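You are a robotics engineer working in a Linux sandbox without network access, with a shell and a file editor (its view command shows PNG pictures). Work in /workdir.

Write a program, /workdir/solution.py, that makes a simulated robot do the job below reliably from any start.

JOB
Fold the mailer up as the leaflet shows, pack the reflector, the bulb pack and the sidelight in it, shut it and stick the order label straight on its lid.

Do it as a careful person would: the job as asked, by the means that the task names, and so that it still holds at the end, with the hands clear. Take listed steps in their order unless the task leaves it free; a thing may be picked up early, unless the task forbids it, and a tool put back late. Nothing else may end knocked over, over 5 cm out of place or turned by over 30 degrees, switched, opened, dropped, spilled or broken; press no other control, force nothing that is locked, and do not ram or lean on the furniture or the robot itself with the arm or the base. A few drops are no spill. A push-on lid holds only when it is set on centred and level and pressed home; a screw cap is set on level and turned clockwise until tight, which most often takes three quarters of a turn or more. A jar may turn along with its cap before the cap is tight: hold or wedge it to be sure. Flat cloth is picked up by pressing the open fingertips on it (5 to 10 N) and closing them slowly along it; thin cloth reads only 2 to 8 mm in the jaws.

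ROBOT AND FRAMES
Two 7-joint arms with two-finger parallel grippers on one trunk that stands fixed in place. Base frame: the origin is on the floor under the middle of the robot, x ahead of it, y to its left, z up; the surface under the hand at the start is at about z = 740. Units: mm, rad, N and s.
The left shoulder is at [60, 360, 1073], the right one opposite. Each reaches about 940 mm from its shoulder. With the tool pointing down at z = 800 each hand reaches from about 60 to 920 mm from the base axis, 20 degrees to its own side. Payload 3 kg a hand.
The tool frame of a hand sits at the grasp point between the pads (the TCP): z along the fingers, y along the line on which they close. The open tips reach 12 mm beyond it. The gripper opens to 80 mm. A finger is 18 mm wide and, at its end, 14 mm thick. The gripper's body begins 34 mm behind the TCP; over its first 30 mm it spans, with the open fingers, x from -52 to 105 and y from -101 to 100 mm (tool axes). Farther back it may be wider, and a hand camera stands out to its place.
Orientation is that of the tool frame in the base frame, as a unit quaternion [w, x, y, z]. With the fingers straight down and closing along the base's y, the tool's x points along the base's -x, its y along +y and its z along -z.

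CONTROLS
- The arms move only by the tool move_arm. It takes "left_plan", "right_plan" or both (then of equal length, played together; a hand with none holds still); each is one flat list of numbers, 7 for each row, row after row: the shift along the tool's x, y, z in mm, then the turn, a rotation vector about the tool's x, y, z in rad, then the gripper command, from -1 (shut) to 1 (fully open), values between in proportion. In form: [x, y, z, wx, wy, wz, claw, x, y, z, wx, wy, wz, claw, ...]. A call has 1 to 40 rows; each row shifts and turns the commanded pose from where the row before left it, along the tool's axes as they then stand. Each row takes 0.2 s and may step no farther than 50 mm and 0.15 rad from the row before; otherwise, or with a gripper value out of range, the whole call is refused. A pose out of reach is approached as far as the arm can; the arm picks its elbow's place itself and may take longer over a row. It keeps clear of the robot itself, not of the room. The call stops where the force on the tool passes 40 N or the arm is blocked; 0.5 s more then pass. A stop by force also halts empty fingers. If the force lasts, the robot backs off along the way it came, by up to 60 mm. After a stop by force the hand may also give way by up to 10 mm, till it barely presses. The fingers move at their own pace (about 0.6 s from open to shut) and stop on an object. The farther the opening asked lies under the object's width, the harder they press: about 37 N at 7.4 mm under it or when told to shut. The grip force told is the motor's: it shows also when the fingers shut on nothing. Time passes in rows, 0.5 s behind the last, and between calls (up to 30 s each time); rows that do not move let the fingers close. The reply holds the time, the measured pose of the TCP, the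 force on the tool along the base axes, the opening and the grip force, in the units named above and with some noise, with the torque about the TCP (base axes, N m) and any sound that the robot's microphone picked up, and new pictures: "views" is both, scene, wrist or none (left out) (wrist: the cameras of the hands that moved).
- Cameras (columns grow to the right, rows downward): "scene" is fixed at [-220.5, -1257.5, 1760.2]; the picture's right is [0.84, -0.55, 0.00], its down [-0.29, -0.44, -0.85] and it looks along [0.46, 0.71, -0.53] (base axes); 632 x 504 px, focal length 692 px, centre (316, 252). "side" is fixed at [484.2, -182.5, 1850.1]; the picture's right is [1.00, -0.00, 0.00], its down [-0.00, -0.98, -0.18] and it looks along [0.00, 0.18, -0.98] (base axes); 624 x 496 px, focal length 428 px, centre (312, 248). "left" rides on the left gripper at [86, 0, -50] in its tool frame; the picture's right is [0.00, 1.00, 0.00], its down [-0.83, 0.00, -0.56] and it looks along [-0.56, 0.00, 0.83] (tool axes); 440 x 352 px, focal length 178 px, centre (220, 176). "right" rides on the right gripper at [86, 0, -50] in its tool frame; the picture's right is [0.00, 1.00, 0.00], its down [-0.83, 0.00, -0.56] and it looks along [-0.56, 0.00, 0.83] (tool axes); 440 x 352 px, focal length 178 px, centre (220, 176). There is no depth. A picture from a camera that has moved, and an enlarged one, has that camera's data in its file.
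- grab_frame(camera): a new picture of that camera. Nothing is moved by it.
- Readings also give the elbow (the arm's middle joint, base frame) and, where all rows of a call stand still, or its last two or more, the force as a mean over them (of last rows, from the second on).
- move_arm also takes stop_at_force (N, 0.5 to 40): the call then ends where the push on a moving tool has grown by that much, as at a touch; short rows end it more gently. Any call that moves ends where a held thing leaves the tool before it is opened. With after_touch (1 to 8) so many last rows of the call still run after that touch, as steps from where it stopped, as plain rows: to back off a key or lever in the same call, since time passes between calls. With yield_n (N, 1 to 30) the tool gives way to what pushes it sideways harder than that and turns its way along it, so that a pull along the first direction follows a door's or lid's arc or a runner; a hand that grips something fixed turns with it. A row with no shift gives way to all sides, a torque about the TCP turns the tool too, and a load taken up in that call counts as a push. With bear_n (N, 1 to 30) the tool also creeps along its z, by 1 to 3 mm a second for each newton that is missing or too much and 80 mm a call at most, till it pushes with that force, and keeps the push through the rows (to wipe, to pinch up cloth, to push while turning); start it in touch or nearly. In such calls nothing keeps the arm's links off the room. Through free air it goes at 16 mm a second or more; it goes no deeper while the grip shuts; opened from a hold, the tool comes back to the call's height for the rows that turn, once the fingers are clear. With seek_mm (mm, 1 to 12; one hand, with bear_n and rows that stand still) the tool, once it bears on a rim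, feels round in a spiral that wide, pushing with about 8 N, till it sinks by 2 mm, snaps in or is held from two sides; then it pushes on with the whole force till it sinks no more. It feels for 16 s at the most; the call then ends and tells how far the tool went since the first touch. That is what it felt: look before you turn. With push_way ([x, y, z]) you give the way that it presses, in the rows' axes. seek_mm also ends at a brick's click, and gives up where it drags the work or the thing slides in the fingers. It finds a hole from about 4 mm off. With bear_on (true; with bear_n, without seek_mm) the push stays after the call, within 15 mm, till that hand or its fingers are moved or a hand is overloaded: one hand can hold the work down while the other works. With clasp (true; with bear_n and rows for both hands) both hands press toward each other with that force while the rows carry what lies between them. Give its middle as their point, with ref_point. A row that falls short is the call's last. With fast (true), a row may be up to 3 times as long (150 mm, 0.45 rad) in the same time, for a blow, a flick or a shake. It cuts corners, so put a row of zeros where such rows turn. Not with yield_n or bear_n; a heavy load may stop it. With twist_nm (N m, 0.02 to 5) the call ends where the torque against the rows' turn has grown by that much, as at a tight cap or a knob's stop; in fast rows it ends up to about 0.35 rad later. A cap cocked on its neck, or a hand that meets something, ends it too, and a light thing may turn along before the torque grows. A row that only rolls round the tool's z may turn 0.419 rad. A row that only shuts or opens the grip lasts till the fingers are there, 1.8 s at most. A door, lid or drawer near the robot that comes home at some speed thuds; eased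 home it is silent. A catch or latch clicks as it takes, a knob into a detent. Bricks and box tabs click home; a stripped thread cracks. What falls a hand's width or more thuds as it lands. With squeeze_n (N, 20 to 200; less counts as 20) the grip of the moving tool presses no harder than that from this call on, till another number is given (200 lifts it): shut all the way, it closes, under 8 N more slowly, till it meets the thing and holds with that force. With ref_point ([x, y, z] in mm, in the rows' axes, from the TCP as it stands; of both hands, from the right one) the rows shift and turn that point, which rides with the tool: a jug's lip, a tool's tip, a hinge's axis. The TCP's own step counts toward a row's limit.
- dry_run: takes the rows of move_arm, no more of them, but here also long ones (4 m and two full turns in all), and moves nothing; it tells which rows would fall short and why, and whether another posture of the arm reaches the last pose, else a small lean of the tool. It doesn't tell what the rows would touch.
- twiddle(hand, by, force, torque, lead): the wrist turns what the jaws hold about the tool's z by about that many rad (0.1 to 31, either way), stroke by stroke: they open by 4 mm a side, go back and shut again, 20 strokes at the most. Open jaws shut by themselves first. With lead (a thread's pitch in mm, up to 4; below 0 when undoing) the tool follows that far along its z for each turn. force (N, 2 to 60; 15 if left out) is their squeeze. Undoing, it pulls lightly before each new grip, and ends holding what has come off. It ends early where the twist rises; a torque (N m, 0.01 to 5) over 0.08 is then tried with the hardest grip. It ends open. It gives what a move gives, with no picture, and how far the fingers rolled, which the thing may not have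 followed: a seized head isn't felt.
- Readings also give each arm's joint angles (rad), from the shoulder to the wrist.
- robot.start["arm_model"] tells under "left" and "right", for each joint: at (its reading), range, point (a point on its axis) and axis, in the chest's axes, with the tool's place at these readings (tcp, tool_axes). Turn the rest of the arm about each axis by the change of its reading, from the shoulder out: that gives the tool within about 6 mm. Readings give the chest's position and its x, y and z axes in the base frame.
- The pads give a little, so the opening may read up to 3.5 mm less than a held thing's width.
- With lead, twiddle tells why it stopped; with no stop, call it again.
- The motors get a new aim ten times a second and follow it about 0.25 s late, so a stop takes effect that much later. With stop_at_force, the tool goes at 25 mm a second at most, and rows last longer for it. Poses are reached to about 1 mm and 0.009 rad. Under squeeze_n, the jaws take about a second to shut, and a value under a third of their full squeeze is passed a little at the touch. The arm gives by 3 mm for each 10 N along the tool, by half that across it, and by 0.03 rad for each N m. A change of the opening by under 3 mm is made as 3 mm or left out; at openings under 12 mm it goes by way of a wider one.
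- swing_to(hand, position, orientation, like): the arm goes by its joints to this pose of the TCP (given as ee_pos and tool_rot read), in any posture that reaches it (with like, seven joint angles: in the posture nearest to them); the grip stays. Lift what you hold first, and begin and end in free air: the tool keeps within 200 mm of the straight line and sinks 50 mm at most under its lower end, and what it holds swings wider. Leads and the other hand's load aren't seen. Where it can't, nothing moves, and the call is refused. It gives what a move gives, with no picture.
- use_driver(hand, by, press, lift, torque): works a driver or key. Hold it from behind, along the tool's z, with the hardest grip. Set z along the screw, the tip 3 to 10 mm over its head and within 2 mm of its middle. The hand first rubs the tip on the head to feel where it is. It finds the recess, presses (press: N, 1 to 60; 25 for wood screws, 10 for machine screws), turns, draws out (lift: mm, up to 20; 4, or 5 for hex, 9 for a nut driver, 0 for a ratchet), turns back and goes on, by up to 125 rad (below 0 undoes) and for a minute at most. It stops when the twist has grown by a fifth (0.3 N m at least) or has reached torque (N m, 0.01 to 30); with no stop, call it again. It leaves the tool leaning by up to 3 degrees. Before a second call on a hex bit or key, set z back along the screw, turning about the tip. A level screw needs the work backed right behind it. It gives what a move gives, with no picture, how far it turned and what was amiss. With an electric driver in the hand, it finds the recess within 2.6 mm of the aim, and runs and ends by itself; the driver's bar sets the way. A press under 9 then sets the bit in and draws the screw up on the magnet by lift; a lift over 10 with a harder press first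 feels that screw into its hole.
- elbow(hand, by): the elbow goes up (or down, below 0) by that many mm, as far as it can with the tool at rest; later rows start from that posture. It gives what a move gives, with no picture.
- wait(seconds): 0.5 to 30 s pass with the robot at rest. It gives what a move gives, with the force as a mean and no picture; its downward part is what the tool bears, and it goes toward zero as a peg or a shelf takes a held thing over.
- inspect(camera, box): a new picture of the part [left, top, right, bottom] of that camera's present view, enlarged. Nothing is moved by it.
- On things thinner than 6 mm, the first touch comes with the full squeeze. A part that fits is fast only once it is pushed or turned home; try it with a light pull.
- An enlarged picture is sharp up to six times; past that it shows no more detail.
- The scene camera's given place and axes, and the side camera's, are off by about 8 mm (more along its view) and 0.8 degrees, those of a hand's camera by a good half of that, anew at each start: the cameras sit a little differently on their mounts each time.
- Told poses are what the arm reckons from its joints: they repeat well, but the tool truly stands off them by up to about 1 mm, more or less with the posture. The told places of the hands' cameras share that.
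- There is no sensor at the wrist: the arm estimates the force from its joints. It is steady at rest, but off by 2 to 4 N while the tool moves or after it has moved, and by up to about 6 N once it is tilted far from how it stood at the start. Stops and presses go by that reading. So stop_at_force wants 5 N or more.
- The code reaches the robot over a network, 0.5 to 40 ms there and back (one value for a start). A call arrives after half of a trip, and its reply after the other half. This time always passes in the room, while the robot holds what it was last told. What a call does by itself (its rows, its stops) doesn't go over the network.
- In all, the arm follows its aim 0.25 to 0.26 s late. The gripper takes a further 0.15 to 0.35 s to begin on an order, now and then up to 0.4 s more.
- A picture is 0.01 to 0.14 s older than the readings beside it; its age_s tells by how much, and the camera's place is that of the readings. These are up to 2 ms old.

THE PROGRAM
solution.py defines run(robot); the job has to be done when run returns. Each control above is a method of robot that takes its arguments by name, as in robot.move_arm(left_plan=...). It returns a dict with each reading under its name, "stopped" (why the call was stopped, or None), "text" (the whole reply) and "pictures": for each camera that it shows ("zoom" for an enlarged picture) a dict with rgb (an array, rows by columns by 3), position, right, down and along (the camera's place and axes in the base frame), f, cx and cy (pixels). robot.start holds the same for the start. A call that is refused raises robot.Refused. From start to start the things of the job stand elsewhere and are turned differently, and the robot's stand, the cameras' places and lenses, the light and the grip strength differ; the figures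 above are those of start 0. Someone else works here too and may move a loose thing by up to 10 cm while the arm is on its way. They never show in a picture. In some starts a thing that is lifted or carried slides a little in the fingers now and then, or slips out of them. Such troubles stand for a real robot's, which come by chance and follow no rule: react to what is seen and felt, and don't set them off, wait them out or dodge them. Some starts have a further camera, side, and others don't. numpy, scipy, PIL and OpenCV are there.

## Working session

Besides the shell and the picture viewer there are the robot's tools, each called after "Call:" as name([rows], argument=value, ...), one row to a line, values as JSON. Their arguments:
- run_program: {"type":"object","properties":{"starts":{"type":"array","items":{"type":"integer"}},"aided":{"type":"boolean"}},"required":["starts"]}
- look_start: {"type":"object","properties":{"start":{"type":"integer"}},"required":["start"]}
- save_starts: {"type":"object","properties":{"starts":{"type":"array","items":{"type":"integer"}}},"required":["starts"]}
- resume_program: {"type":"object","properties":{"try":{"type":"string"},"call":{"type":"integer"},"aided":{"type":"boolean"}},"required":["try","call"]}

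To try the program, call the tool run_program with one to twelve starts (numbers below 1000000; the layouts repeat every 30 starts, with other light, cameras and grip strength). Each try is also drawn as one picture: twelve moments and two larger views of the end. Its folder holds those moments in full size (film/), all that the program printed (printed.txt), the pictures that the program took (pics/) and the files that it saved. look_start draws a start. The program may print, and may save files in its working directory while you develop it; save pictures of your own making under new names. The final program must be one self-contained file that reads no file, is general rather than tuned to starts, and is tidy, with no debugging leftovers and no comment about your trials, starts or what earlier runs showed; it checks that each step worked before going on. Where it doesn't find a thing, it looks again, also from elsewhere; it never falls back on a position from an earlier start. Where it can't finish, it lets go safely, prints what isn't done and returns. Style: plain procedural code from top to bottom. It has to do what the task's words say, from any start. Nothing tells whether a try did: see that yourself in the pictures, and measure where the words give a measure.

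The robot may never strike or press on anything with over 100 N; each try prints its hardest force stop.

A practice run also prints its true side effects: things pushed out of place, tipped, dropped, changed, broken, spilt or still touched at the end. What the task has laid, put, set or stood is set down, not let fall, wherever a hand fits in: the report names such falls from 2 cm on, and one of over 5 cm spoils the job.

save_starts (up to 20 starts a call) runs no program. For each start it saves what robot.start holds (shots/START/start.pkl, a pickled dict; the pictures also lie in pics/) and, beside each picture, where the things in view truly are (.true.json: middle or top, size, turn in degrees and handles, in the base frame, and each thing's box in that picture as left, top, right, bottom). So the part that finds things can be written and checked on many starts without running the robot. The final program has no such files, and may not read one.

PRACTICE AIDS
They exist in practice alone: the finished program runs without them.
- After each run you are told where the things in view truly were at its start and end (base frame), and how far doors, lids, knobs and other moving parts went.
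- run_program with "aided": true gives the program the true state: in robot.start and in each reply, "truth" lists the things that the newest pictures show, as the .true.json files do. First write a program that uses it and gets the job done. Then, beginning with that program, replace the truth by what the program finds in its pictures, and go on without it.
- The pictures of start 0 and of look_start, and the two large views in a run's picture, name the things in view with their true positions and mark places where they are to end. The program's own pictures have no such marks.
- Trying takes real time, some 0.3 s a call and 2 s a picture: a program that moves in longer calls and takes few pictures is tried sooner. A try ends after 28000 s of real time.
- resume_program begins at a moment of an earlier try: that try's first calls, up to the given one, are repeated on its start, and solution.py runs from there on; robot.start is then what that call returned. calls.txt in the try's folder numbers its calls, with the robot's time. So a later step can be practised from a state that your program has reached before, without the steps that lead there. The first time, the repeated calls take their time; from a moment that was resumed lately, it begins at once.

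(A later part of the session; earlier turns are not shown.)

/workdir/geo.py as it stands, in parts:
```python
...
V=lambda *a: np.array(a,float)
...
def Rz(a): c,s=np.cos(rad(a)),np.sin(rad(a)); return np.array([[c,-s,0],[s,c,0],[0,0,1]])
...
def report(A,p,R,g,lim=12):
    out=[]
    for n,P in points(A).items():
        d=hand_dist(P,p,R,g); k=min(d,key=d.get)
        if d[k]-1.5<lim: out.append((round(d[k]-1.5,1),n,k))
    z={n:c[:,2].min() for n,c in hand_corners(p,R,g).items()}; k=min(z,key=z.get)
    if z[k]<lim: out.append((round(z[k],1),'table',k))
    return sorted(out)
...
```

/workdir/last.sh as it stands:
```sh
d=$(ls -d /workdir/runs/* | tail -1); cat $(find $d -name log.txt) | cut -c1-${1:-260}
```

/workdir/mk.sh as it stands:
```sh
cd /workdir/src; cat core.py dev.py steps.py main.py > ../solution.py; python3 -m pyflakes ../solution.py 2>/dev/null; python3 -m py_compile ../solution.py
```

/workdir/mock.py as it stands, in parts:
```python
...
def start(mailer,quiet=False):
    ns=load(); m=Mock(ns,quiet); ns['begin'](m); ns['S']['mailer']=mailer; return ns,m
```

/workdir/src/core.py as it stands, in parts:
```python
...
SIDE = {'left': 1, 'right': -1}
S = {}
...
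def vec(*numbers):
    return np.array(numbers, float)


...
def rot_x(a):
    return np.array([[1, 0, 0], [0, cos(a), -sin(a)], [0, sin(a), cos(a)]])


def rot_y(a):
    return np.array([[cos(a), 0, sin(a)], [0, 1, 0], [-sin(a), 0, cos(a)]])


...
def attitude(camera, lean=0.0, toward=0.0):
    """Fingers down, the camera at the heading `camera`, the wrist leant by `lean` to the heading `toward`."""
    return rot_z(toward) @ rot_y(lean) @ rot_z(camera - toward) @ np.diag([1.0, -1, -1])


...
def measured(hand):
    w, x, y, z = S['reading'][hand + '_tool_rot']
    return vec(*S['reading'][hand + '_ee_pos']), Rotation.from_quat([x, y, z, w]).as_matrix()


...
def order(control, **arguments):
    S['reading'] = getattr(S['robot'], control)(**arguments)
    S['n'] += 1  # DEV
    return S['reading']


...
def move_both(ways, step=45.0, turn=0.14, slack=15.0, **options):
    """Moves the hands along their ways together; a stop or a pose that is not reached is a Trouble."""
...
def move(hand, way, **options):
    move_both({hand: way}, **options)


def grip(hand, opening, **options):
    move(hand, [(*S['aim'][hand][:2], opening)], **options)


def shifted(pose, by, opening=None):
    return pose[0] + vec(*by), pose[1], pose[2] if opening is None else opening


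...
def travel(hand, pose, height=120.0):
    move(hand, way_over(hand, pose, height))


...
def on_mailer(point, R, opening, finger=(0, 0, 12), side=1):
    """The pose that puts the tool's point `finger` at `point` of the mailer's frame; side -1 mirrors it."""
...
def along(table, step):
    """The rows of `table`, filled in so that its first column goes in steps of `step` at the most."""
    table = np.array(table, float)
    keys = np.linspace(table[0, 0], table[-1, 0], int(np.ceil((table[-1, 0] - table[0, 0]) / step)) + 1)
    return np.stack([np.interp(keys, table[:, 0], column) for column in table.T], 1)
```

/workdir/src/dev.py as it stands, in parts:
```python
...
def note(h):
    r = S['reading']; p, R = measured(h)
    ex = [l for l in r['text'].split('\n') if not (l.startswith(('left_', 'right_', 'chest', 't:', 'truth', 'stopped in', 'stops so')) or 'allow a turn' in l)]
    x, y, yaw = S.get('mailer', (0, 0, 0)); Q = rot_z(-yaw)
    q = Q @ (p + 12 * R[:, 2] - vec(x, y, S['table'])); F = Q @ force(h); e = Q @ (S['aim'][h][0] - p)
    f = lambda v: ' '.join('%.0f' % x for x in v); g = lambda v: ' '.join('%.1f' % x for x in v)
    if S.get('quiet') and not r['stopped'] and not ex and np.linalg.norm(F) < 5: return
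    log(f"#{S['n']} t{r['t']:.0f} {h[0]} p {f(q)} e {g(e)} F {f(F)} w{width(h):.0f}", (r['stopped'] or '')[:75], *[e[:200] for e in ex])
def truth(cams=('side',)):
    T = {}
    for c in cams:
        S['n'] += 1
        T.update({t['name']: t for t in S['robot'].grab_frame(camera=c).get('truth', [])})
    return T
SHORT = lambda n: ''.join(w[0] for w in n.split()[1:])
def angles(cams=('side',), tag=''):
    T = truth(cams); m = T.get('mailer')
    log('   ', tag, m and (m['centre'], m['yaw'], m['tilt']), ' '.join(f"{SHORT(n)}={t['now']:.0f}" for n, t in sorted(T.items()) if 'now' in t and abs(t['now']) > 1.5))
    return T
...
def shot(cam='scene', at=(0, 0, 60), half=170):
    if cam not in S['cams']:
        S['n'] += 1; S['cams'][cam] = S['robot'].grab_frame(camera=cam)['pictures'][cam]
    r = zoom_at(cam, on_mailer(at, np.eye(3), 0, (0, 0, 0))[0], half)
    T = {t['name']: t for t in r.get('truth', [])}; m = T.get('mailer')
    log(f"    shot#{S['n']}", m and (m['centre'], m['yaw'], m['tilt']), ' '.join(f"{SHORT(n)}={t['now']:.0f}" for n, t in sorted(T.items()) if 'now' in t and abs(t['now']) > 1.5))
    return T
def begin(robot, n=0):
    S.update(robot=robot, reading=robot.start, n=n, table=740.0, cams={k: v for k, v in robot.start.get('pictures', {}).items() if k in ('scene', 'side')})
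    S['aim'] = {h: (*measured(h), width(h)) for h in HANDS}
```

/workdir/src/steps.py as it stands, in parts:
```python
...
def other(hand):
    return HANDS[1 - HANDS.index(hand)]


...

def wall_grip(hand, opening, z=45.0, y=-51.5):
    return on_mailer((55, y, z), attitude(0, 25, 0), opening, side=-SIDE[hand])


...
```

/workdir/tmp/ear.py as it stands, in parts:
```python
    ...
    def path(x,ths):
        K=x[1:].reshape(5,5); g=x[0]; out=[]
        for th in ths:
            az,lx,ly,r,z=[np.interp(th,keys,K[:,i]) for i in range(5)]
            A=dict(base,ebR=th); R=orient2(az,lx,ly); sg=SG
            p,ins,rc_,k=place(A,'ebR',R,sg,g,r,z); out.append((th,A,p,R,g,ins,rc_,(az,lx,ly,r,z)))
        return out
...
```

Call:
resume_program(try="025_start14", call=77, aided=true)

```text
start 14: the program ran to its end; ended at 226 s after 30 calls; force stops 0; side effects: sp mailer front is still touched; picture: runs/026_start14/film.png
truly, at the start (base frame, mm): mailer middle [422.0, -136.0, 741.0], turned 14.0 degrees; reflector middle [491.0, 263.0, 748.0], turned -117.0 degrees; mailer inside top [421.0, -132.0, 743.0], turned 14.0 degrees; bulb pack middle [568.0, 80.0, 748.0], turned 176.0 degrees; sidelight middle [398.0, 197.0, 748.0], turned -158.0 degrees; order label middle [354.0, -568.0, 816.0], turned -75.0 degrees; mailer front wall middle [441.0, -216.0, 741.0], turned to 0.0 degrees (shut 90.0, open 0.0); mailer left front ear middle [337.0, -241.0, 741.0], turned to -0.0 degrees (shut 90.0, open 0.0); mailer right front ear middle [545.0, -190.0, 741.0], turned to -0.0 degrees (shut 90.0, open 0.0); mailer left outer wall middle [305.0, -165.0, 741.0], turned to -0.0 degrees (shut 90.0, open 0.0); label feeder middle [406.0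, -554.0, 777.0], turned -75.0 degrees; mailer left wall top middle [271.0, -173.0, 741.0], turned to -0.0 degrees (shut 90.0, open 0.0); mailer right outer wall middle [538.0, -108.0, 741.0], turned to -0.0 degrees (shut 90.0, open 0.0); mailer left inner wall middle [238.0, -181.0, 741.0], turned to -0.0 degrees (shut 90.0, open 0.0); mailer right wall top middle [572.0, -99.0, 741.0], turned to -0.0 degrees (shut 90.0, open 0.0); mailer back wall middle [402.0, -55.0, 741.0], turned to -0.0 degrees (shut 90.0, open 0.0)
truly, at the end (base frame, mm): mailer middle [479.0, 0.0, 742.0], turned -90.0 degrees; reflector middle [519.0, 399.0, 748.0], turned -1.0 degrees; mailer inside top [483.0, 0.0, 743.0], turned -90.0 degrees; bulb pack middle [620.0, 299.0, 748.0], turned 180.0 degrees; sidelight middle [730.0, 300.0, 748.0], turned 178.0 degrees; order label middle [354.0, -568.0, 816.0], turned -75.0 degrees; mailer right front ear middle [424.0, -108.0, 772.0], turned to -8.6 degrees (shut 90.0, open 0.0); mailer front wall middle [427.0, -1.0, 773.0], turned to 90.2 degrees (shut 90.0, open 0.0); mailer right outer wall middle [479.0, -120.0, 742.0], turned to 0.4 degrees (shut 90.0, open 0.0); mailer right back ear middle [545.0, -108.0, 768.0], turned to -0.9 degrees (shut 90.0, open 0.0); mailer back wall middle [545.0, 0.0, 769.0], turned to 61.4 degrees (shut 90.0, open 0.0); mailer left front ear middle [449.0, 84.0, 772.0], turned to 90.6 degrees (shut 90.0, open 0.0); mailer right inner wall middle [479.0, -189.0, 743.0], turned to 0.4 degrees (shut 90.0, open 0.0); mailer right lid wing middle [582.0, -100.0, 842.0], turned to 0.1 degrees (shut 90.0, open 0.0); mailer lid middle [582.0, 0.0, 842.0], turned to 2.6 degrees (shut 90.0, open 0.0); mailer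 left back ear middle [524.0, 87.0, 779.0], turned to 83.2 degrees (shut 90.0, open 0.0)
truly, parts that move: mailer front wall turns from 90 (shut) to 0 (open) degrees: 0 at the start, 0 to 91.3 on the way, 90.2 at the end; mailer left front ear turns from 90 (shut) to 0 (open) degrees: -0 at the start, -9.2 to 153 on the way, 90.6 at the end; mailer right front ear turns from 90 (shut) to 0 (open) degrees: -0 at the start, -8.7 to -0 on the way, -8.6 at the end; mailer left outer wall turns from 90 (shut) to 0 (open) degrees: -0 at the start, -2.2 to 6.7 on the way, 0 at the end; mailer left wall top turns from 90 (shut) to 0 (open) degrees: -0 at the start, -0.4 to 6.1 on the way, -0.3 at the end; mailer right outer wall turns from 90 (shut) to 0 (open) degrees: -0 at the start, -0 to 0.5 on the way, 0.4 at the end; mailer left inner wall turns from 90 (shut) to 0 (open) degrees: -0 at the start, -0 to 6.7 on the way, 0.3 at the end; mailer right wall top turns from 90 (shut) to 0 (open) degrees: -0 at the start, -0 to 0.5 on the way, 0.5 at the end
```

```bash
cd /workdir; sh last.sh; ls runs/$(ls runs | tail -1)/pics | tail -5
```

```text
     ([464.0, -89.0, 742.0], -2.0, 0) fw=85 lfe=-9 l=4 rfe=-9 tf=24
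#79 t169 r p 71 -56 82 e 1.1 -0.3 -0.7 F 0 -0 1 w40 
#80 t171 r p 54 -51 46 e 1.1 -0.2 -1.0 F -0 -1 2 w3 
     ([464.0, -89.0, 742.0], -2.0, 0) bw=79 fw=89 lfe=-9 l=4 rfe=-9
#82 t175 r p 54 -52 45 e 0.5 0.7 -2.0 F -1 -0 1 w3 
     ([479.0, 0.0, 741.0], -90.0, 0) bw=75 fw=90 lfe=-9 l=4 rfe=-9
#84 t178 l p -148 -78 80 e -0.9 -1.3 -0.4 F 0 1 -0 w80 
#85 t183 l p -109 -26 27 e -0.7 -1.7 -1.2 F -1 2 -0 w80 
     ([478.0, 0.0, 742.0], -90.0, 0) fw=90 lfe=153 rfe=-9
#88 t194 l p -138 -20 91 e -0.5 -1.0 -0.9 F -0 0 -2 w80 
     ([478.0, 0.0, 742.0], -90.0, 0) fw=90 lfe=91 rfe=-9
#90 t198 l p -192 36 41 e -1.1 -1.3 -0.4 F -1 -1 3 w80 
#91 t200 l p -122 36 31 e -0.7 -2.0 -0.7 F -2 -1 2 w80 
#92 t203 l p -111 5 50 e -0.8 -1.9 -0.7 F -2 2 0 w63 
     ([478.0, 0.0, 743.0], -89.0, 1) fw=91 lbe=26 lfe=91 rfe=-9
#94 t208 l p -62 20 63 e -1.1 -1.8 -0.9 F -1 -2 2 w63 
     ([479.0, -1.0, 742.0], -90.0, 0) bw=81 fw=90 lbe=88 lfe=91 l=3 rfe=-9
#96 t210 l p -46 25 72 e -1.9 -1.4 -1.3 F -1 -2 1 w63 
     ([479.0, -1.0, 741.0], -90.0, 0) bw=68 fw=90 lbe=115 lfe=91 l=3 rfe=-9
#98 t212 l p -27 36 63 e -0.7 -1.5 -1.0 F -1 -3 3 w63 
     ([479.0, -1.0, 742.0], -90.0, 0) bw=62 fw=90 lbe=140 lfe=91 l=3 rfe=-9
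    shot#101 ([479.0, -1.0, 742.0], -90.0, 0) bw=62 fw=90 lbe=140 lfe=91 l=3 rfe=-9
#103 t223 l p -61 20 64 e -1.4 -1.6 -1.7 F -0 -1 3 w63 
     ([479.0, 0.0, 742.0], -90.0, 0) bw=61 fw=90 lbe=90 lfe=91 l=3 rfe=-9
#105 t225 l p -301 18 192 e -1.3 -0.3 -0.3 F -0 -1 2 w63 
    shot#106 ([479.0, 0.0, 742.0], -90.0, 0) bw=61 fw=90 lbe=83 lfe=91 l=3 rfe=-9
    shot#107 ([479.0, 0.0, 742.0], -90.0, 0) bw=61 fw=90 lbe=83 lfe=91 l=3 rfe=-9
137_side.png
140_zoom.json
140_zoom.png
141_zoom.json
141_zoom.png
```

View /workdir/runs/026_start14/pics/140_zoom.png

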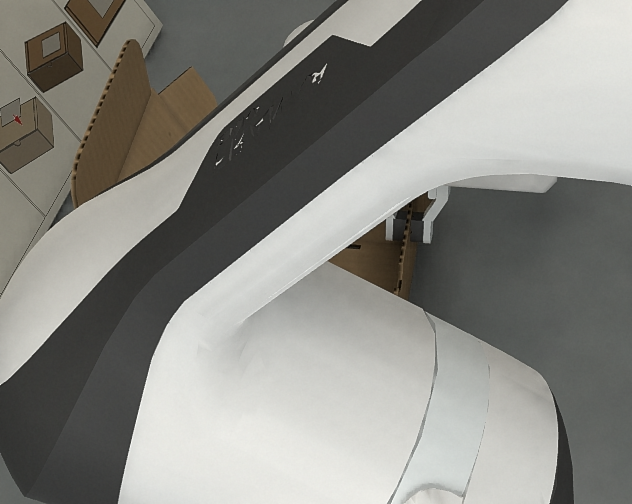

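```bash
cd /workdir; cat rect.py | head -40; ls tmp pics | head -80; tail -32 runs/026_start14/calls.txt | cut -c1-80
```

```text
import numpy as np, json, cv2
from PIL import Image
def load(p):
    c=json.load(open(p.replace('.png','.json'))); c['rgb']=np.array(Image.open(p).convert('RGB')); return c
def proj(c,P):
    d=np.asarray(P,float)-np.array(c['position']); z=d@np.array(c['along'])
    return np.stack([c['cx']+c['f']*(d@np.array(c['right']))/z,c['cy']+c['f']*(d@np.array(c['down']))/z],-1)
def rect(c,o,yaw,xr,yr,s=3,z=None):
    xs=np.arange(xr[0],xr[1],1/s); ys=np.arange(yr[1],yr[0],-1/s)
    X,Y=np.meshgrid(xs,ys); ca,sa=np.cos(yaw),np.sin(yaw)
    P=np.stack([o[0]+ca*X-sa*Y,o[1]+sa*X+ca*Y,np.full_like(X,o[2])],-1)
    uv=(proj(c,P)-0.5).astype(np.float32)
    return cv2.remap(c['rgb'],uv[...,0],uv[...,1],cv2.INTER_CUBIC)
def grid(im,xr,yr,s,step=20):
    im=im.copy()
    for x in range(int(np.ceil(xr[0]/step))*step,int(xr[1]),step):
        u=int((x-xr[0])*s); im[::4,u]=(255,255,0); cv2.putText(im,str(x),(u+2,12),0,0.4,(255,255,255),1)
    for y in range(int(np.ceil(yr[0]/step))*step,int(yr[1]),step):
        v=min(int((yr[1]-y)*s),im.shape[0]-1); im[v,::4]=(255,255,0); cv2.putText(im,str(y),(2,v-2),0,0.4,(255,255,255),1)
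    return im
pics:

tmp:
a.png
ear.py
g0.png
g1.png
g2.png
g3.png
g4.png
leaf.png
o1
o2
sides.png
t1.py
t2.py
t3.py
76 162.8 s move_arm
77 162.9 s grab_frame
78 162.9 s grab_frame
79 169.1 s move_arm
80 170.8 s move_arm
81 170.8 s grab_frame
82 175.4 s move_arm
83 175.4 s grab_frame
84 178.0 s move_arm
85 182.9 s move_arm
86 183.0 s grab_frame
87 191.5 s wait
88 193.6 s move_arm
89 193.7 s grab_frame
90 198.4 s move_arm
91 199.7 s move_arm
92 202.9 s move_arm
93 202.9 s grab_frame
94 208.0 s move_arm
95 208.0 s grab_frame
96 210.0 s move_arm
97 210.0 s grab_frame
98 211.9 s move_arm
99 212.0 s grab_frame
100 212.0 s grab_frame
101 212.1 s inspect
102 220.6 s wait
103 222.7 s move_arm
104 222.7 s grab_frame
105 225.4 s move_arm
106 225.5 s inspect
107 225.5 s inspect
```

View /workdir/runs/026_start14/pics/141_zoom.png

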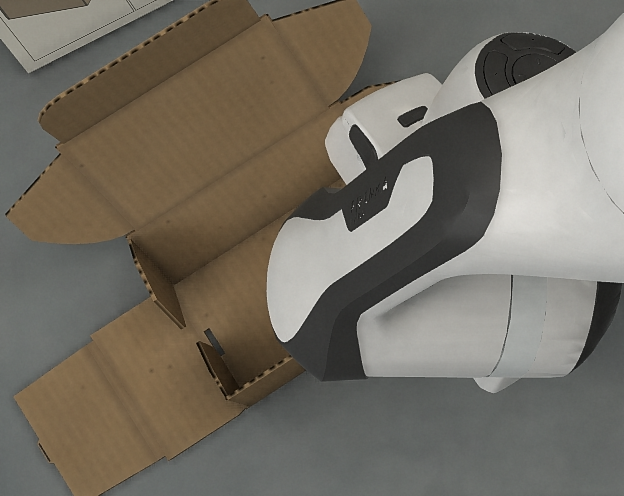

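```bash
cd /workdir; python3 - <<'EOF'
s=open('src/steps.py').read()
s=s.replace('''def wall_grip(hand, opening, z=45.0, y=-51.5):
    return on_mailer((55, y, z), attitude(0, 25, 0), opening, side=-SIDE[hand])
''','''def wall_grip(hand, opening, z=45.0, y=0.0, tilt=0.0):
    """The hold on the front wall, which leans out a little; `tilt` lifts the far end of the mailer."""
    edge = vec(88.2, 0, 0)
    point = edge + rot_y(tilt) @ (vec(55, y - 53.5, z) - edge)
    return on_mailer(point, rot_y(tilt) @ rot_x(2.6) @ attitude(0, 25, 0), opening, side=-SIDE[hand])
''')
s=s.replace("y=-56","y=-3").replace("y=-54","y=-1")
s+='''

def fold_side_wall(hand):
    holder = other(hand)

    def at(x, z, camera, lean, opening):
        """The inner finger's tip at (x, z)."""
        return on_mailer((x, -8, z), attitude(camera, lean, 0), opening, (0, opening / 2, 12), -SIDE[hand])

    def astride(z, lean, opening):
        """The outer finger's tip on the outer wall at the height z."""
        return on_mailer((90.3, -8, z), attitude(270, lean, 0), opening, (0, -opening / 2, 12), -SIDE[hand])

    travel(hand, at(245, 20, 180, 48, 0), 150)
    move(holder, [wall_grip(holder, 0, tilt=7)], turn=0.03)
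    angles()  # DEV
    move(hand, [at(235, 11, 180, 48, 0), at(202, 11, 180, 48, 0)], step=12)
    move_both({hand: [at(202 - k, 11 + 5.5 * k, 180, 49, 0) for k in range(1, 6)],
               holder: [wall_grip(holder, 0, 45 - 0.4 * k, tilt=7 - 1.4 * k) for k in range(1, 6)]})
    angles()  # DEV
    curl = along([(0, 197, 38, 180, 50, 0), (4, 178, 64, 180, 50, 0), (8, 157, 84, 200, 50, 0), (14, 135, 93, 240, 50, 0),
                  (19, 110, 93, 270, 50, 0), (25, 88, 95, 270, 50, 60), (30, 52, 92, 270, 50, 60)], 1)
    roll = along([(0, 46, 50, 60), (5, 40, 30, 55), (10, 32, 10, 45), (13, 28, 0, 34), (19, 28, 0, 9)], 1)
    way = [at(*row[1:]) for row in curl] + [astride(*row[1:]) for row in roll]
    for a, b in ((0, 9), (9, 20), (20, 26), (26, 31), (31, 37), (37, 42), (42, 45), (45, 99)):
        move(hand, way[a:b]); angles()
    grip(hand, 0)
    angles()  # DEV
    grip(hand, 25)
    move(hand, [shifted(S['aim'][hand], (0, 0, 60))])
    angles()  # DEV
'''
open('src/steps.py','w').write(s)
s=open('src/dev.py').read()
s=s.replace("def angles(cams=('side',), tag=''):\n    T = truth(cams)","def angles(cams=('side',), tag=''):\n    T = truth(S.get('watch', cams))")
open('src/dev.py','w').write(s)
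EOF
cat > tmp/t3.py <<'EOF'
import sys; sys.path.insert(0,'/workdir')
import mock, geo, numpy as np
from geo import V
ns,m=mock.start((480,0,-90),0)
ns['take_front_wall']('right'); n0=len(m.trace); ns['fold_side_wall']('left')
x,y,yaw=ns['S']['mailer']; Q=geo.Rz(-yaw)
for t in m.trace[n0:][::3]:
    p,R,g=t['left']; p=Q@(p-V(x,y,740)); r=geo.report(dict(front=90,back=70,lid=5,flap=22,efL=92,ebL=90),p,Q@R,g); print(np.round(p+12*(Q@R)[:,2]),np.round(Q@R[:,1],1),round(g),r) if r else 0
EOF
python3 tmp/t3.py
```

```text
  take_front_wall  r n17 t4 table(94, 'cam') hands 999 arms 425 wrist 123 joint(18, 4) err 0
  take_front_wall  r n6 t6 table(57, 'cam') hands 999 arms 407 wrist 86 joint(30, 4) err 0
  fold_side_wall   l n19 t10 table(19, 'black') hands 258 arms 319 wrist 35 joint(23, 4) err 0
  fold_side_wall   r n5 t11 table(48, 'cam') hands 261 arms 325 wrist 84 joint(33, 4) err 0
  fold_side_wall   l n5 t13 table(10, 'black') hands 230 arms 297 wrist 26 joint(33, 4) err 0
  fold_side_wall   l+r n5 t14 table(15, 'black') hands 214 arms 273 wrist 30 joint(32, 4) err 0
  fold_side_wall   l n9 t17 table(35, 'black') hands 186 arms 234 wrist 50 joint(30, 4) err 0
  fold_side_wall   l n11 t19 table(45, 'b1') hands 135 arms 188 wrist 97 joint(30, 4) err 0
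  fold_side_wall   l n6 t21 table(25, 'b1') hands 113 arms 185 wrist 84 joint(32, 4) err 0
  fold_side_wall   l n5 t23 table(22, 'b1') hands 79 arms 149 wrist 81 joint(34, 4) err 0
  fold_side_wall   l n6 t24 table(22, 'b1') hands 43 arms 110 wrist 81 joint(36, 4) err 0
!!fold_side_wall   l n5 t26 table(48, 'b1') hands 14 arms 81 wrist 86 joint(37, 4) err 0
!!fold_side_wall   l n3 t27 table(67, 'b1') hands 8 arms 68 wrist 80 joint(38, 4) err 0
!!fold_side_wall   l n6 t29 table(74, 'b1') hands 11 arms 70 wrist 80 joint(37, 4) err 0
!!fold_side_wall   l n1 t29 table(74, 'b1') hands 19 arms 80 wrist 80 joint(37, 4) err 0
!!fold_side_wall   l n1 t30 table(74, 'b1') hands 19 arms 80 wrist 80 joint(37, 4) err 0
!!fold_side_wall   l n2 t31 table(99, '') hands 18 arms 81 wrist 110 joint(35, 4) err 0
[-240.   -8.   15.] [-0. -1. -0.] 0 [(np.float64(8.8), 'table', 'tipp')]
[-213.   -8.   11.] [-0. -1. -0.] 0 [(1.5, 'iL', 'tipp'), (np.float64(4.3), 'table', 'tipp')]
[-70.  -8.  66.] [-0.7  0.  -0.7] 59 [(5.1, 'efL', 'tipp')]
[-67.  -8.  57.] [-0.8  0.  -0.6] 56 [(5.5, 'efL', 'tipp')]
[-67.  -8.  46.] [-0.9  0.  -0.4] 51 [(5.3, 'efL', 'tipp')]
[-68.  -8.  36.] [-1.   0.  -0.2] 45 [(5.4, 'efL', 'tipp'), (11.5, 'ebL', 'tipp')]
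[-73.  -8.  28.] [-1.  0. -0.] 34 [(5.0, 'efL', 'mid2p'), (10.3, 'ebL', 'tipp')]
[-80.  -8.  28.] [-1.  0. -0.] 22 [(5.0, 'efL', 'mid2p'), (10.3, 'ebL', 'tipp')]
[-86.  -8.  28.] [-1.  0. -0.] 9 [(0.6, 'efL', 'midm'), (9.7, 'ebL', 'tipm')]
[-86.  -8.  58.] [-1.  0. -0.] 25 [(9.9, 'efL', 'tipm')]
```

```bash
cd /workdir; sed -i 's/(x, -8, z)/(x, 2, z)/; s/(90.3, -8, z)/(90.3, 2, z)/' src/steps.py; python3 tmp/t3.py | grep '!!'
cat > src/main.py <<'EOF'


def run(robot):
    begin(robot, 105); S['mailer'] = (479, 0, -90); S['watch'] = ('side', 'left')
    S['aim']['right'] = (*measured('right'), 0)
    move('right', [wall_grip('right', 0, 44)])
    fold_side_wall('left')
    shot('side')
EOF
sh mk.sh
```

```text
!!fold_side_wall   l n5 t26 table(48, 'b1') hands 19 arms 84 wrist 86 joint(39, 4) err 0
!!fold_side_wall   l n3 t27 table(67, 'b1') hands 13 arms 71 wrist 80 joint(39, 4) err 0
!!fold_side_wall   l n6 t29 table(74, 'b1') hands 14 arms 73 wrist 80 joint(39, 4) err 0
!!fold_side_wall   l n1 t29 table(74, 'b1') hands 22 arms 83 wrist 80 joint(38, 4) err 0
!!fold_side_wall   l n1 t30 table(74, 'b1') hands 22 arms 83 wrist 80 joint(38, 4) err 0
```

Call:
resume_program(try="026_start14", call=105, aided=true)

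```text
start 14: the program ran to its end; ended at 257 s after 42 calls; force stops 0; side effects: sp mailer front is still touched; sp mailer left inner is still touched; picture: runs/027_start14/film.png
truly, at the start (base frame, mm): mailer middle [422.0, -136.0, 741.0], turned 14.0 degrees; reflector middle [491.0, 263.0, 748.0], turned -117.0 degrees; mailer inside top [421.0, -132.0, 743.0], turned 14.0 degrees; bulb pack middle [568.0, 80.0, 748.0], turned 176.0 degrees; sidelight middle [398.0, 197.0, 748.0], turned -158.0 degrees; order label middle [354.0, -568.0, 816.0], turned -75.0 degrees; mailer front wall middle [441.0, -216.0, 741.0], turned to 0.0 degrees (shut 90.0, open 0.0); mailer left front ear middle [337.0, -241.0, 741.0], turned to -0.0 degrees (shut 90.0, open 0.0); mailer right front ear middle [545.0, -190.0, 741.0], turned to -0.0 degrees (shut 90.0, open 0.0); mailer left outer wall middle [305.0, -165.0, 741.0], turned to -0.0 degrees (shut 90.0, open 0.0); label feeder middle [406.0, -554.0, 777.0], turned -75.0 degrees; mailer left wall top middle [271.0, -173.0, 741.0], turned to -0.0 degrees (shut 90.0, open 0.0); mailer right outer wall middle [538.0, -108.0, 741.0], turned to -0.0 degrees (shut 90.0, open 0.0); mailer left inner wall middle [238.0, -181.0, 741.0], turned to -0.0 degrees (shut 90.0, open 0.0); mailer right wall top middle [572.0, -99.0, 741.0], turned to -0.0 degrees (shut 90.0, open 0.0); mailer back wall middle [402.0, -55.0, 741.0], turned to -0.0 degrees (shut 90.0, open 0.0)
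truly, at the end (base frame, mm): mailer middle [479.0, 0.0, 741.0], turned -90.0 degrees; reflector middle [519.0, 399.0, 748.0], turned -1.0 degrees; mailer inside top [483.0, 0.0, 743.0], turned -90.0 degrees; bulb pack middle [620.0, 299.0, 748.0], turned 180.0 degrees; sidelight middle [730.0, 300.0, 748.0], turned 178.0 degrees; mailer left inner wall middle [480.0, 101.0, 811.0], turned to 63.9 degrees (shut 90.0, open 0.0); mailer right front ear middle [423.0, -108.0, 771.0], turned to -8.6 degrees (shut 90.0, open 0.0); mailer left wall top middle [480.0, 128.0, 794.0], turned to 37.9 degrees (shut 90.0, open 0.0); mailer front wall middle [426.0, 0.0, 773.0], turned to 87.3 degrees (shut 90.0, open 0.0); mailer left back ear middle [523.0, 87.0, 778.0], turned to 83.2 degrees (shut 90.0, open 0.0); mailer left front ear middle [449.0, 85.0, 773.0], turned to 89.4 degrees (shut 90.0, open 0.0); mailer left outer wall middle [480.0, 108.0, 766.0], turned to 50.9 degrees (shut 90.0, open 0.0); mailer left lid wing middle [576.0, 100.0, 845.0], turned to 0.0 degrees (shut 90.0, open 0.0); mailer right outer wall middle [479.0, -120.0, 742.0], turned to 0.5 degrees (shut 90.0, open 0.0); mailer back wall middle [544.0, 0.0, 770.0], turned to 65.2 degrees (shut 90.0, open 0.0); mailer lid middle [576.0, -1.0, 845.0], turned to 2.3 degrees (shut 90.0, open 0.0)
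truly, parts that move: mailer front wall turns from 90 (shut) to 0 (open) degrees: 0 at the start, 0 to 91.3 on the way, 87.3 at the end; mailer left front ear turns from 90 (shut) to 0 (open) degrees: -0 at the start, -9.1 to 153 on the way, 89.4 at the end; mailer right front ear turns from 90 (shut) to 0 (open) degrees: -0 at the start, -8.7 to -0 on the way, -8.6 at the end; mailer left outer wall turns from 90 (shut) to 0 (open) degrees: -0 at the start, -0 to 90.5 on the way, 50.9 at the end; mailer left wall top turns from 90 (shut) to 0 (open) degrees: -0 at the start, -0.3 to 72.1 on the way, 37.9 at the end; mailer right outer wall turns from 90 (shut) to 0 (open) degrees: -0 at the start, -0 to 2.8 on the way, 0.5 at the end; mailer left inner wall turns from 90 (shut) to 0 (open) degrees: -0 at the start, -0 to 117.4 on the way, 63.9 at the end; mailer right wall top turns from 90 (shut) to 0 (open) degrees: -0 at the start, -0 to 1.8 on the way, 1.1 at the end
```

```bash
cd /workdir; sh last.sh; ls runs/$(ls runs | tail -1)/pics | tail -3
```

```text
#106 t226 r p 55 -53 45 e 0.1 -0.3 -1.1 F -1 0 2 w3 
#107 t230 l p -245 3 20 e -0.1 -0.7 0.3 F -1 -1 3 w0 
#108 t232 r p 59 -54 49 e 2.0 0.4 -0.7 F -5 -1 6 w3 
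     ([479.0, -2.0, 750.0], -90.0, 5) bw=62 fw=87 lfe=91 rfe=-9 row=3 rwt=2
#111 t234 l p -202 3 11 e -0.1 -0.7 -0.2 F -2 -1 2 w0 
#112 t235 l p -197 3 39 e -0.2 -0.9 -0.3 F -4 -2 3 w0 
#112 t235 r p 55 -53 45 e -0.2 -0.9 -2.0 F 0 -1 3 w3 
     ([480.0, -1.0, 742.0], -90.0, 0) bw=64 fw=87 lbe=83 lfe=91 liw=9 low=16 lwt=10 rfe=-9
#115 t238 l p -157 3 84 e 0.0 -0.6 0.0 F -0 -2 2 w0 
     ([480.0, -1.0, 742.0], -90.0, 1) fw=88 lbe=83 lfe=91 liw=6 low=51 lwt=7 rfe=-9
#118 t240 l p -110 3 93 e 0.5 -1.4 -0.2 F -4 -1 3 w0 
     ([480.0, -1.0, 742.0], -90.0, 0) bw=65 fw=87 lbe=84 lfe=91 liw=4 low=79 lwt=5 rfe=-9
#121 t242 l p -108 3 73 e 0.5 -1.4 -0.8 F -2 -2 5 w60 
     ([480.0, -1.0, 741.0], -90.0, 0) fw=87 lbe=90 lfe=91 liw=6 low=90 lwt=7 rfe=-9
#124 t244 l p -72 3 70 e 0.6 -1.1 -1.0 F -2 -1 4 w60 
     ([480.0, -2.0, 741.0], -90.0, 0) bw=65 fw=87 lbe=90 lfe=92 liw=11 low=90 lwt=42 rfe=-9
#127 t246 l p -66 3 54 e -0.2 -1.4 -0.6 F -2 -1 4 w57 
     ([480.0, -2.0, 741.0], -90.0, 0) bw=65 fw=87 lbe=90 lfe=91 liw=36 low=90 lwt=56 l=3 rfe=-9
#130 t249 l p -68 3 36 e -0.3 -1.1 -0.6 F -1 0 1 w45 
     ([480.0, -2.0, 741.0], -90.0, 0) bw=65 fw=87 lfe=91 liw=58 low=87 lwt=72 rfe=-9
#133 t251 l p -73 3 29 e -0.8 -1.0 -0.9 F -0 2 1 w35 
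     ([480.0, -2.0, 741.0], -90.0, 0) bw=65 fw=87 lfe=91 liw=82 low=88 lwt=67 rfe=-9
#136 t253 l p -84 3 29 e -1.9 -0.8 -0.8 F 4 -2 -1 w10 
     ([480.0, -1.0, 742.0], -90.0, 0) bw=65 fw=87 lfe=90 liw=113 low=90 lwt=66 rfe=-9
#139 t254 l p -84 3 29 e -1.5 -0.7 -1.1 F 4 -1 -1 w9 
     ([480.0, -1.0, 741.0], -90.0, 0) bw=65 fw=87 lfe=90 liw=117 low=90 lwt=62 rfe=-9
#142 t255 l p -84 3 29 e -1.9 -0.6 -1.3 F 1 0 -1 w25 
#143 t256 l p -86 3 88 e 0.2 -0.9 -0.4 F -0 -0 -2 w25 
     ([479.0, 0.0, 742.0], -90.0, 0) bw=65 fw=87 lfe=89 liw=64 low=51 lwt=38 rfe=-9
    shot#147 ([479.0, 0.0, 741.0], -90.0, 0) bw=65 fw=87 lfe=89 liw=64 low=51 lwt=38 rfe=-9
184_side.png
185_zoom.json
185_zoom.png
```

```bash
cd /workdir; cat > src/main.py <<'EOF'


def run(robot):
    begin(robot, 136); S['mailer'] = (479.5, 0, -90); S['watch'] = ('side', 'left')
    S['aim']['right'] = (*measured('right'), 0)
    def at(z, g): return on_mailer((84.8, 2, z), attitude(270), g, side=-1)
    move('left', [at(28, 13)]); angles()
    for z in (24, 22, 20.5, 19, 17.5, 16):
        move('left', [at(z, 13)], step=1); angles()
    shot('left', (-80, 0, 30), 70)
    move('left', [at(28, 13)], step=3); angles()
    move('left', [at(28, 30), at(90, 30)], step=20); angles()
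EOF
sh mk.sh
```

```text
(no output)
```

Call:
resume_program(try="027_start14", call=136, aided=true)

```text
start 14: the program ran to its end; ended at 264 s after 29 calls; force stops 0; side effects: sp mailer front is still touched; picture: runs/028_start14/film.png
truly, at the start (base frame, mm): mailer middle [422.0, -136.0, 741.0], turned 14.0 degrees; reflector middle [491.0, 263.0, 748.0], turned -117.0 degrees; mailer inside top [421.0, -132.0, 743.0], turned 14.0 degrees; bulb pack middle [568.0, 80.0, 748.0], turned 176.0 degrees; sidelight middle [398.0, 197.0, 748.0], turned -158.0 degrees; order label middle [354.0, -568.0, 816.0], turned -75.0 degrees; mailer front wall middle [441.0, -216.0, 741.0], turned to 0.0 degrees (shut 90.0, open 0.0); mailer left front ear middle [337.0, -241.0, 741.0], turned to -0.0 degrees (shut 90.0, open 0.0); mailer right front ear middle [545.0, -190.0, 741.0], turned to -0.0 degrees (shut 90.0, open 0.0); mailer left outer wall middle [305.0, -165.0, 741.0], turned to -0.0 degrees (shut 90.0, open 0.0); label feeder middle [406.0, -554.0, 777.0], turned -75.0 degrees; mailer left wall top middle [271.0, -173.0, 741.0], turned to -0.0 degrees (shut 90.0, open 0.0); mailer right outer wall middle [538.0, -108.0, 741.0], turned to -0.0 degrees (shut 90.0, open 0.0); mailer left inner wall middle [238.0, -181.0, 741.0], turned to -0.0 degrees (shut 90.0, open 0.0); mailer right wall top middle [572.0, -99.0, 741.0], turned to -0.0 degrees (shut 90.0, open 0.0); mailer back wall middle [402.0, -55.0, 741.0], turned to -0.0 degrees (shut 90.0, open 0.0)
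truly, at the end (base frame, mm): mailer middle [480.0, 0.0, 742.0], turned -90.0 degrees; reflector middle [519.0, 399.0, 748.0], turned -1.0 degrees; mailer inside top [484.0, 0.0, 743.0], turned -90.0 degrees; bulb pack middle [620.0, 299.0, 748.0], turned 180.0 degrees; sidelight middle [730.0, 300.0, 748.0], turned 178.0 degrees; mailer left inner wall middle [480.0, 99.0, 808.0], turned to 70.0 degrees (shut 90.0, open 0.0); mailer right front ear middle [423.0, -107.0, 771.0], turned to -8.6 degrees (shut 90.0, open 0.0); mailer left wall top middle [480.0, 127.0, 794.0], turned to 37.9 degrees (shut 90.0, open 0.0); mailer front wall middle [426.0, 0.0, 773.0], turned to 86.9 degrees (shut 90.0, open 0.0); mailer left back ear middle [523.0, 87.0, 778.0], turned to 83.2 degrees (shut 90.0, open 0.0); mailer left front ear middle [449.0, 85.0, 773.0], turned to 89.4 degrees (shut 90.0, open 0.0); mailer left outer wall middle [480.0, 108.0, 766.0], turned to 51.4 degrees (shut 90.0, open 0.0); mailer left lid wing middle [576.0, 100.0, 845.0], turned to 0.0 degrees (shut 90.0, open 0.0); mailer right outer wall middle [479.0, -120.0, 742.0], turned to 0.5 degrees (shut 90.0, open 0.0); mailer lid middle [576.0, 0.0, 845.0], turned to 2.5 degrees (shut 90.0, open 0.0); mailer back wall middle [544.0, 0.0, 770.0], turned to 65.3 degrees (shut 90.0, open 0.0)
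truly, parts that move: mailer front wall turns from 90 (shut) to 0 (open) degrees: 0 at the start, 0 to 90.2 on the way, 86.9 at the end; mailer left front ear turns from 90 (shut) to 0 (open) degrees: -0 at the start, -0 to 92.1 on the way, 89.4 at the end; mailer right front ear turns from 90 (shut) to 0 (open) degrees: -0 at the start, -8.6 to -0 on the way, -8.6 at the end; mailer left outer wall turns from 90 (shut) to 0 (open) degrees: -0 at the start, -0 to 90.5 on the way, 51.4 at the end; mailer left wall top turns from 90 (shut) to 0 (open) degrees: -0 at the start, -0.3 to 72.1 on the way, 37.9 at the end; mailer right outer wall turns from 90 (shut) to 0 (open) degrees: -0 at the start, -0 to 2.8 on the way, 0.5 at the end; mailer left inner wall turns from 90 (shut) to 0 (open) degrees: -0 at the start, -0 to 120.3 on the way, 70 at the end; mailer right wall top turns from 90 (shut) to 0 (open) degrees: -0 at the start, -0 to -0 on the way, -0 at the end
```

```bash
cd /workdir; sh last.sh; ls runs/$(ls runs | tail -1)/pics | grep zoom.png | tail -3
```

```text
#137 t254 l p -85 2 29 e -0.2 -0.2 -0.8 F 6 0 -0 w14 
     ([480.0, 0.0, 741.0], -90.0, 0) bw=65 fw=87 lbe=90 lfe=90 liw=112 low=90 lwt=64 rfe=-9
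#140 t255 l p -84 3 26 e -0.7 -0.8 -1.9 F 4 -0 3 w14 
     ([480.0, 0.0, 741.0], -90.0, 0) bw=65 fw=87 lbe=90 lfe=90 liw=113 low=90 lwt=63 rfe=-9
#143 t256 l p -84 3 24 e -0.9 -0.9 -1.7 F 4 0 2 w14 
     ([480.0, 0.0, 741.0], -90.0, 0) bw=65 fw=87 lbe=90 lfe=90 liw=113 low=90 lwt=63 rfe=-9
#146 t257 l p -84 3 23 e -1.2 -1.1 -2.6 F 4 -1 5 w14 
     ([480.0, 0.0, 741.0], -90.0, 0) bw=65 fw=87 lbe=90 lfe=90 liw=114 low=90 lwt=61 rfe=-9
#149 t258 l p -84 3 23 e -1.0 -1.1 -4.3 F 5 -2 7 w14 
     ([480.0, 0.0, 741.0], -90.0, 0) bw=65 fw=87 lbe=90 lfe=90 liw=117 low=90 lwt=58 rfe=-9
#152 t259 l p -84 3 23 e -1.0 -1.3 -5.8 F 3 -4 12 w13 
     ([480.0, 0.0, 741.0], -90.0, 0) bw=65 fw=87 lbe=90 lfe=90 liw=118 low=90 lwt=57 rfe=-9
#155 t260 l p -84 3 23 e -1.1 -1.3 -7.3 F 3 -2 16 w13 
     ([480.0, 0.0, 741.0], -90.0, 0) bw=65 fw=87 lbe=90 lfe=90 liw=118 low=90 lwt=57 rfe=-9
    shot#159 ([480.0, 0.0, 741.0], -90.0, 0) bw=65 fw=87 lbe=90 lfe=90 liw=118 low=90 lwt=57 rfe=-9
#160 t262 l p -86 2 27 e 1.0 -0.2 0.9 F 3 1 -3 w13 
     ([479.0, 0.0, 742.0], -90.0, 0) bw=65 fw=87 lbe=90 lfe=90 liw=120 low=90 lwt=57 rfe=-9
#163 t264 l p -87 2 90 e 2.0 -0.5 0.5 F -0 0 -2 w30 
     ([479.0, 0.0, 742.0], -90.0, 0) bw=65 fw=87 lbe=83 lfe=89 liw=70 low=51 lwt=38 l=2 rfe=-9
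199_zoom.png
```

View /workdir/runs/028_start14/pics/199_zoom.png

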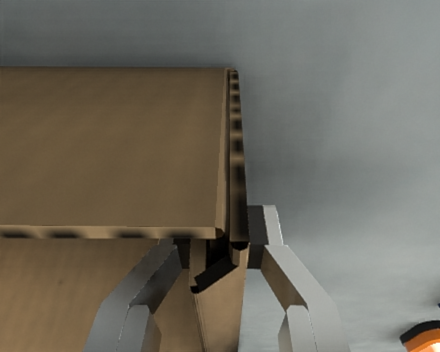

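```bash
cd /workdir; python3 - <<'EOF'
s=open('src/steps.py').read()
a=s.index("    for a, b in ((0, 9), (9, 20)")
s=s[:a]+'''    for a, b in ((0, 31), (31, 37), (37, 42), (42, 45), (45, 48), (48, 99)):
        move(hand, way[a:b]); angles()


def right_back_wall(hand):
    """Pushes the back wall upright by the flap."""
    def at(y, z):
        return on_mailer((40, y, z), attitude(0), 0, side=-SIDE[hand])

    travel(hand, at(185, 235), 240)
    move(hand, [at(185, 172), at(150, 178), at(100, 186), at(60, 186), at(30, 184)], step=12)
    angles()  # DEV
    order('wait', seconds=3)
    move(hand, [at(60, 186), at(110, 190), at(120, 240)], step=12)
    angles()  # DEV
'''
s=s.replace("travel(hand, at(245, 20, 180, 48, 0), 150)","travel(hand, at(245, 20, 180, 48, 0), 240)")
open('src/steps.py','w').write(s)
EOF
cat > src/main.py <<'EOF'


def run(robot):
    begin(robot, 105); S['mailer'] = (479, 0, -90); S['watch'] = ('side', 'left')
    S['aim']['right'] = (*measured('right'), 0)
    move('right', [wall_grip('right', 0, 44)])
    right_back_wall('left')
    fold_side_wall('left')
    def at(z, g): return on_mailer((84.8, 2, z), attitude(270), g, side=-1)
    move('left', [at(28, 12)]); angles()
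    for z in (22, 19, 16, 14):
        move('left', [at(z, 12)], step=1); note('right'); angles()
    shot('left', (-80, -30, 50), 30)
    move('left', [at(28, 12)], step=3)
    move('left', [at(28, 30), at(90, 30)], step=20); angles()
EOF
sh mk.sh
cat > tmp/t3.py <<'EOF'
import sys; sys.path.insert(0,'/workdir')
import mock, geo, numpy as np
ns,m=mock.start((480,0,-90),1)
ns['take_front_wall']('right'); ns['right_back_wall']('left'); ns['fold_side_wall']('left')
EOF
python3 tmp/t3.py
```

```text
!!fold_side_wall   l n5 t41 table(48, 'b1') hands 19 arms 84 wrist 86 joint(39, 4) err 0
!!fold_side_wall   l n3 t42 table(67, 'b1') hands 13 arms 71 wrist 80 joint(39, 4) err 0
!!fold_side_wall   l n3 t43 table(74, 'b1') hands 14 arms 73 wrist 80 joint(39, 4) err 0
!!fold_side_wall   l n3 t45 table(74, 'b1') hands 18 arms 79 wrist 80 joint(39, 4) err 0
```

Call:
resume_program(try="026_start14", call=105, aided=true)

```text
start 14: the program crashed; ended at 270 s after 33 calls; force stops 0; side effects: sp mailer front is still touched; sp mailer left side is still touched; sp mailer left inner is still touched; picture: runs/029_start14/film.png
truly, at the start (base frame, mm): mailer middle [422.0, -136.0, 741.0], turned 14.0 degrees; reflector middle [491.0, 263.0, 748.0], turned -117.0 degrees; mailer inside top [421.0, -132.0, 743.0], turned 14.0 degrees; bulb pack middle [568.0, 80.0, 748.0], turned 176.0 degrees; sidelight middle [398.0, 197.0, 748.0], turned -158.0 degrees; order label middle [354.0, -568.0, 816.0], turned -75.0 degrees; mailer front wall middle [441.0, -216.0, 741.0], turned to 0.0 degrees (shut 90.0, open 0.0); mailer left front ear middle [337.0, -241.0, 741.0], turned to -0.0 degrees (shut 90.0, open 0.0); mailer right front ear middle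 [545.0, -190.0, 741.0], turned to -0.0 degrees (shut 90.0, open 0.0); mailer left outer wall middle [305.0, -165.0, 741.0], turned to -0.0 degrees (shut 90.0, open 0.0); label feeder middle [406.0, -554.0, 777.0], turned -75.0 degrees; mailer left wall top middle [271.0, -173.0, 741.0], turned to -0.0 degrees (shut 90.0, open 0.0); mailer right outer wall middle [538.0, -108.0, 741.0], turned to -0.0 degrees (shut 90.0, open 0.0); mailer left inner wall middle [238.0, -181.0, 741.0], turned to -0.0 degrees (shut 90.0, open 0.0); mailer right wall top middle [572.0, -99.0, 741.0], turned to -0.0 degrees (shut 90.0, open 0.0); mailer back wall middle [402.0, -55.0, 741.0], turned to -0.0 degrees (shut 90.0, open 0.0)
truly, at the end (base frame, mm): mailer middle [480.0, 1.0, 742.0], turned -90.0 degrees; reflector middle [519.0, 399.0, 748.0], turned -1.0 degrees; mailer inside top [484.0, 1.0, 743.0], turned -90.0 degrees; bulb pack middle [620.0, 299.0, 748.0], turned 180.0 degrees; sidelight middle [730.0, 300.0, 748.0], turned 178.0 degrees; mailer left inner wall middle [479.0, 83.0, 777.0], turned to 121.2 degrees (shut 90.0, open 0.0); mailer left outer wall middle [479.0, 89.0, 773.0], turned to 90.4 degrees (shut 90.0, open 0.0); mailer left wall top middle [479.0, 85.0, 806.0], turned to 58.2 degrees (shut 90.0, open 0.0); mailer left back ear middle [516.0, 85.0, 776.0], turned to 90.0 degrees (shut 90.0, open 0.0); mailer left front ear middle [449.0, 85.0, 773.0], turned to 89.9 degrees (shut 90.0, open 0.0); mailer right front ear middle [423.0, -107.0, 771.0], turned to -8.6 degrees (shut 90.0, open 0.0); mailer front wall middle [426.0, 0.0, 773.0], turned to 86.9 degrees (shut 90.0, open 0.0); mailer right outer wall middle [480.0, -119.0, 742.0], turned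 to 0.6 degrees (shut 90.0, open 0.0); mailer back wall middle [538.0, 1.0, 772.0], turned to 76.5 degrees (shut 90.0, open 0.0); mailer left lid wing middle [554.0, 101.0, 852.0], turned to 0.0 degrees (shut 90.0, open 0.0); mailer right back ear middle [538.0, -107.0, 771.0], turned to -0.7 degrees (shut 90.0, open 0.0)
truly, parts that move: mailer front wall turns from 90 (shut) to 0 (open) degrees: 0 at the start, 0 to 90.2 on the way, 86.9 at the end; mailer left front ear turns from 90 (shut) to 0 (open) degrees: -0 at the start, -0 to 92.1 on the way, 89.9 at the end; mailer right front ear turns from 90 (shut) to 0 (open) degrees: -0 at the start, -8.6 to -0 on the way, -8.6 at the end; mailer left outer wall turns from 90 (shut) to 0 (open) degrees: -0 at the start, -0 to 90.5 on the way, 90.4 at the end; mailer left wall top turns from 90 (shut) to 0 (open) degrees: -0 at the start, -0.3 to 69.3 on the way, 58.2 at the end; mailer right outer wall turns from 90 (shut) to 0 (open) degrees: -0 at the start, -0 to 2.8 on the way, 0.6 at the end; mailer left inner wall turns from 90 (shut) to 0 (open) degrees: -0 at the start, -0 to 121.2 on the way, 121.2 at the end; mailer right wall top turns from 90 (shut) to 0 (open) degrees: -0 at the start, -0 to 1.1 on the way, 1.1 at the end
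Traceback (most recent call last):
  File "solution.py", line 401, in run
    fold_side_wall('left')
    ~~~~~~~~~~~~~~^^^^^^^^
  File "solution.py", line 380, in fold_side_wall
    move(hand, way[a:b]); angles()
    ~~~~^^^^^^^^^^^^^^^^
  File "solution.py", line 117, in move
    move_both({hand: way}, **options)
    ~~~~~~~~~^^^^^^^^^^^^^^^^^^^^^^^^
  File "solution.py", line 113, in move_both
    raise Trouble('the arm was stopped: ' + (reply['stopped'] or 'a pose is out of reach'))
<run_path>.Trouble: the arm was stopped: stopped in row 3 (left hand): the held thing left the tool; the commanded pose is now the measured one
```

```bash
cd /workdir; sh last.sh; ls runs/$(ls runs | tail -1)/pics | grep zoom.png | tail -3
```

```text
#106 t226 r p 55 -53 45 e 0.1 -0.3 -1.1 F -1 0 2 w3 
#107 t230 l p -41 186 235 e 0.7 -1.5 0.1 F 0 -1 -2 w0 
#108 t235 l p -40 32 185 e -0.2 -2.0 -0.7 F -2 5 -0 w0 
     ([479.0, -1.0, 742.0], -90.0, 1) bw=88 fw=88 lbe=83 lfe=91 l=11 rfe=-9 tf=33
#112 t241 l p -40 121 240 e -0.0 -0.8 -0.1 F -1 -1 -2 w0 
     ([479.0, -2.0, 741.0], -90.0, 0) bw=80 fw=88 lbe=83 lfe=91 l=4 rfe=-9 tf=25
#115 t248 l p -244 3 20 e -0.7 -0.5 -0.3 F -0 -0 3 w0 
#116 t250 r p 60 -54 50 e 1.1 0.4 -0.8 F -4 -1 5 w3 
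     ([479.0, -3.0, 750.0], -90.0, 5) bw=77 fw=87 lfe=91 l=4 rfe=-9 row=3
#119 t252 l p -201 2 11 e -0.5 -0.3 0.0 F -3 -2 3 w0 
#120 t253 l p -197 3 39 e -0.5 -1.1 -0.1 F -1 -3 1 w0 
#120 t253 r p 55 -53 45 e -0.4 -0.6 -1.9 F 2 -1 4 w3 
     ([481.0, -2.0, 742.0], -90.0, 0) bw=76 fw=87 lbe=83 lfe=91 liw=10 low=16 lwt=10 rfe=-9
#123 t260 l p -72 3 70 e 0.4 -1.0 -0.8 F -3 -2 3 w60 
     ([480.0, -1.0, 741.0], -90.0, 0) bw=76 fw=87 lbe=92 lfe=92 liw=12 low=90 lwt=42 l=4 rfe=-9
#126 t262 l p -67 4 55 e 0.3 -1.5 -0.8 F -1 -0 4 w56 
     ([480.0, -1.0, 741.0], -90.0, 0) bw=76 fw=87 lbe=96 lfe=91 liw=24 low=90 lwt=66 l=4 rfe=-9
#129 t265 l p -67 3 37 e -0.7 -0.7 -1.0 F -0 0 2 w45 
     ([480.0, -1.0, 741.0], -90.0, 0) bw=76 fw=87 lbe=91 lfe=91 liw=60 low=88 lwt=69 l=4 rfe=-9
#132 t267 l p -73 4 29 e -0.4 -1.7 -1.0 F 1 1 2 w34 
     ([480.0, -1.0, 741.0], -90.0, 0) bw=76 fw=87 lbe=89 lfe=91 liw=84 low=88 lwt=64 rfe=-9
#135 t268 l p -79 3 29 e -0.1 -1.1 -0.8 F 1 1 -1 w19 
     ([480.0, -1.0, 741.0], -90.0, 0) bw=76 fw=87 lbe=91 lfe=91 liw=106 low=90 lwt=59 rfe=-9
#138 t270 l p -85 3 29 e -0.3 -1.4 -0.9 F 1 0 -2 w9 stopped in row 3 (left hand): the held thing left the tool; the commanded p
```

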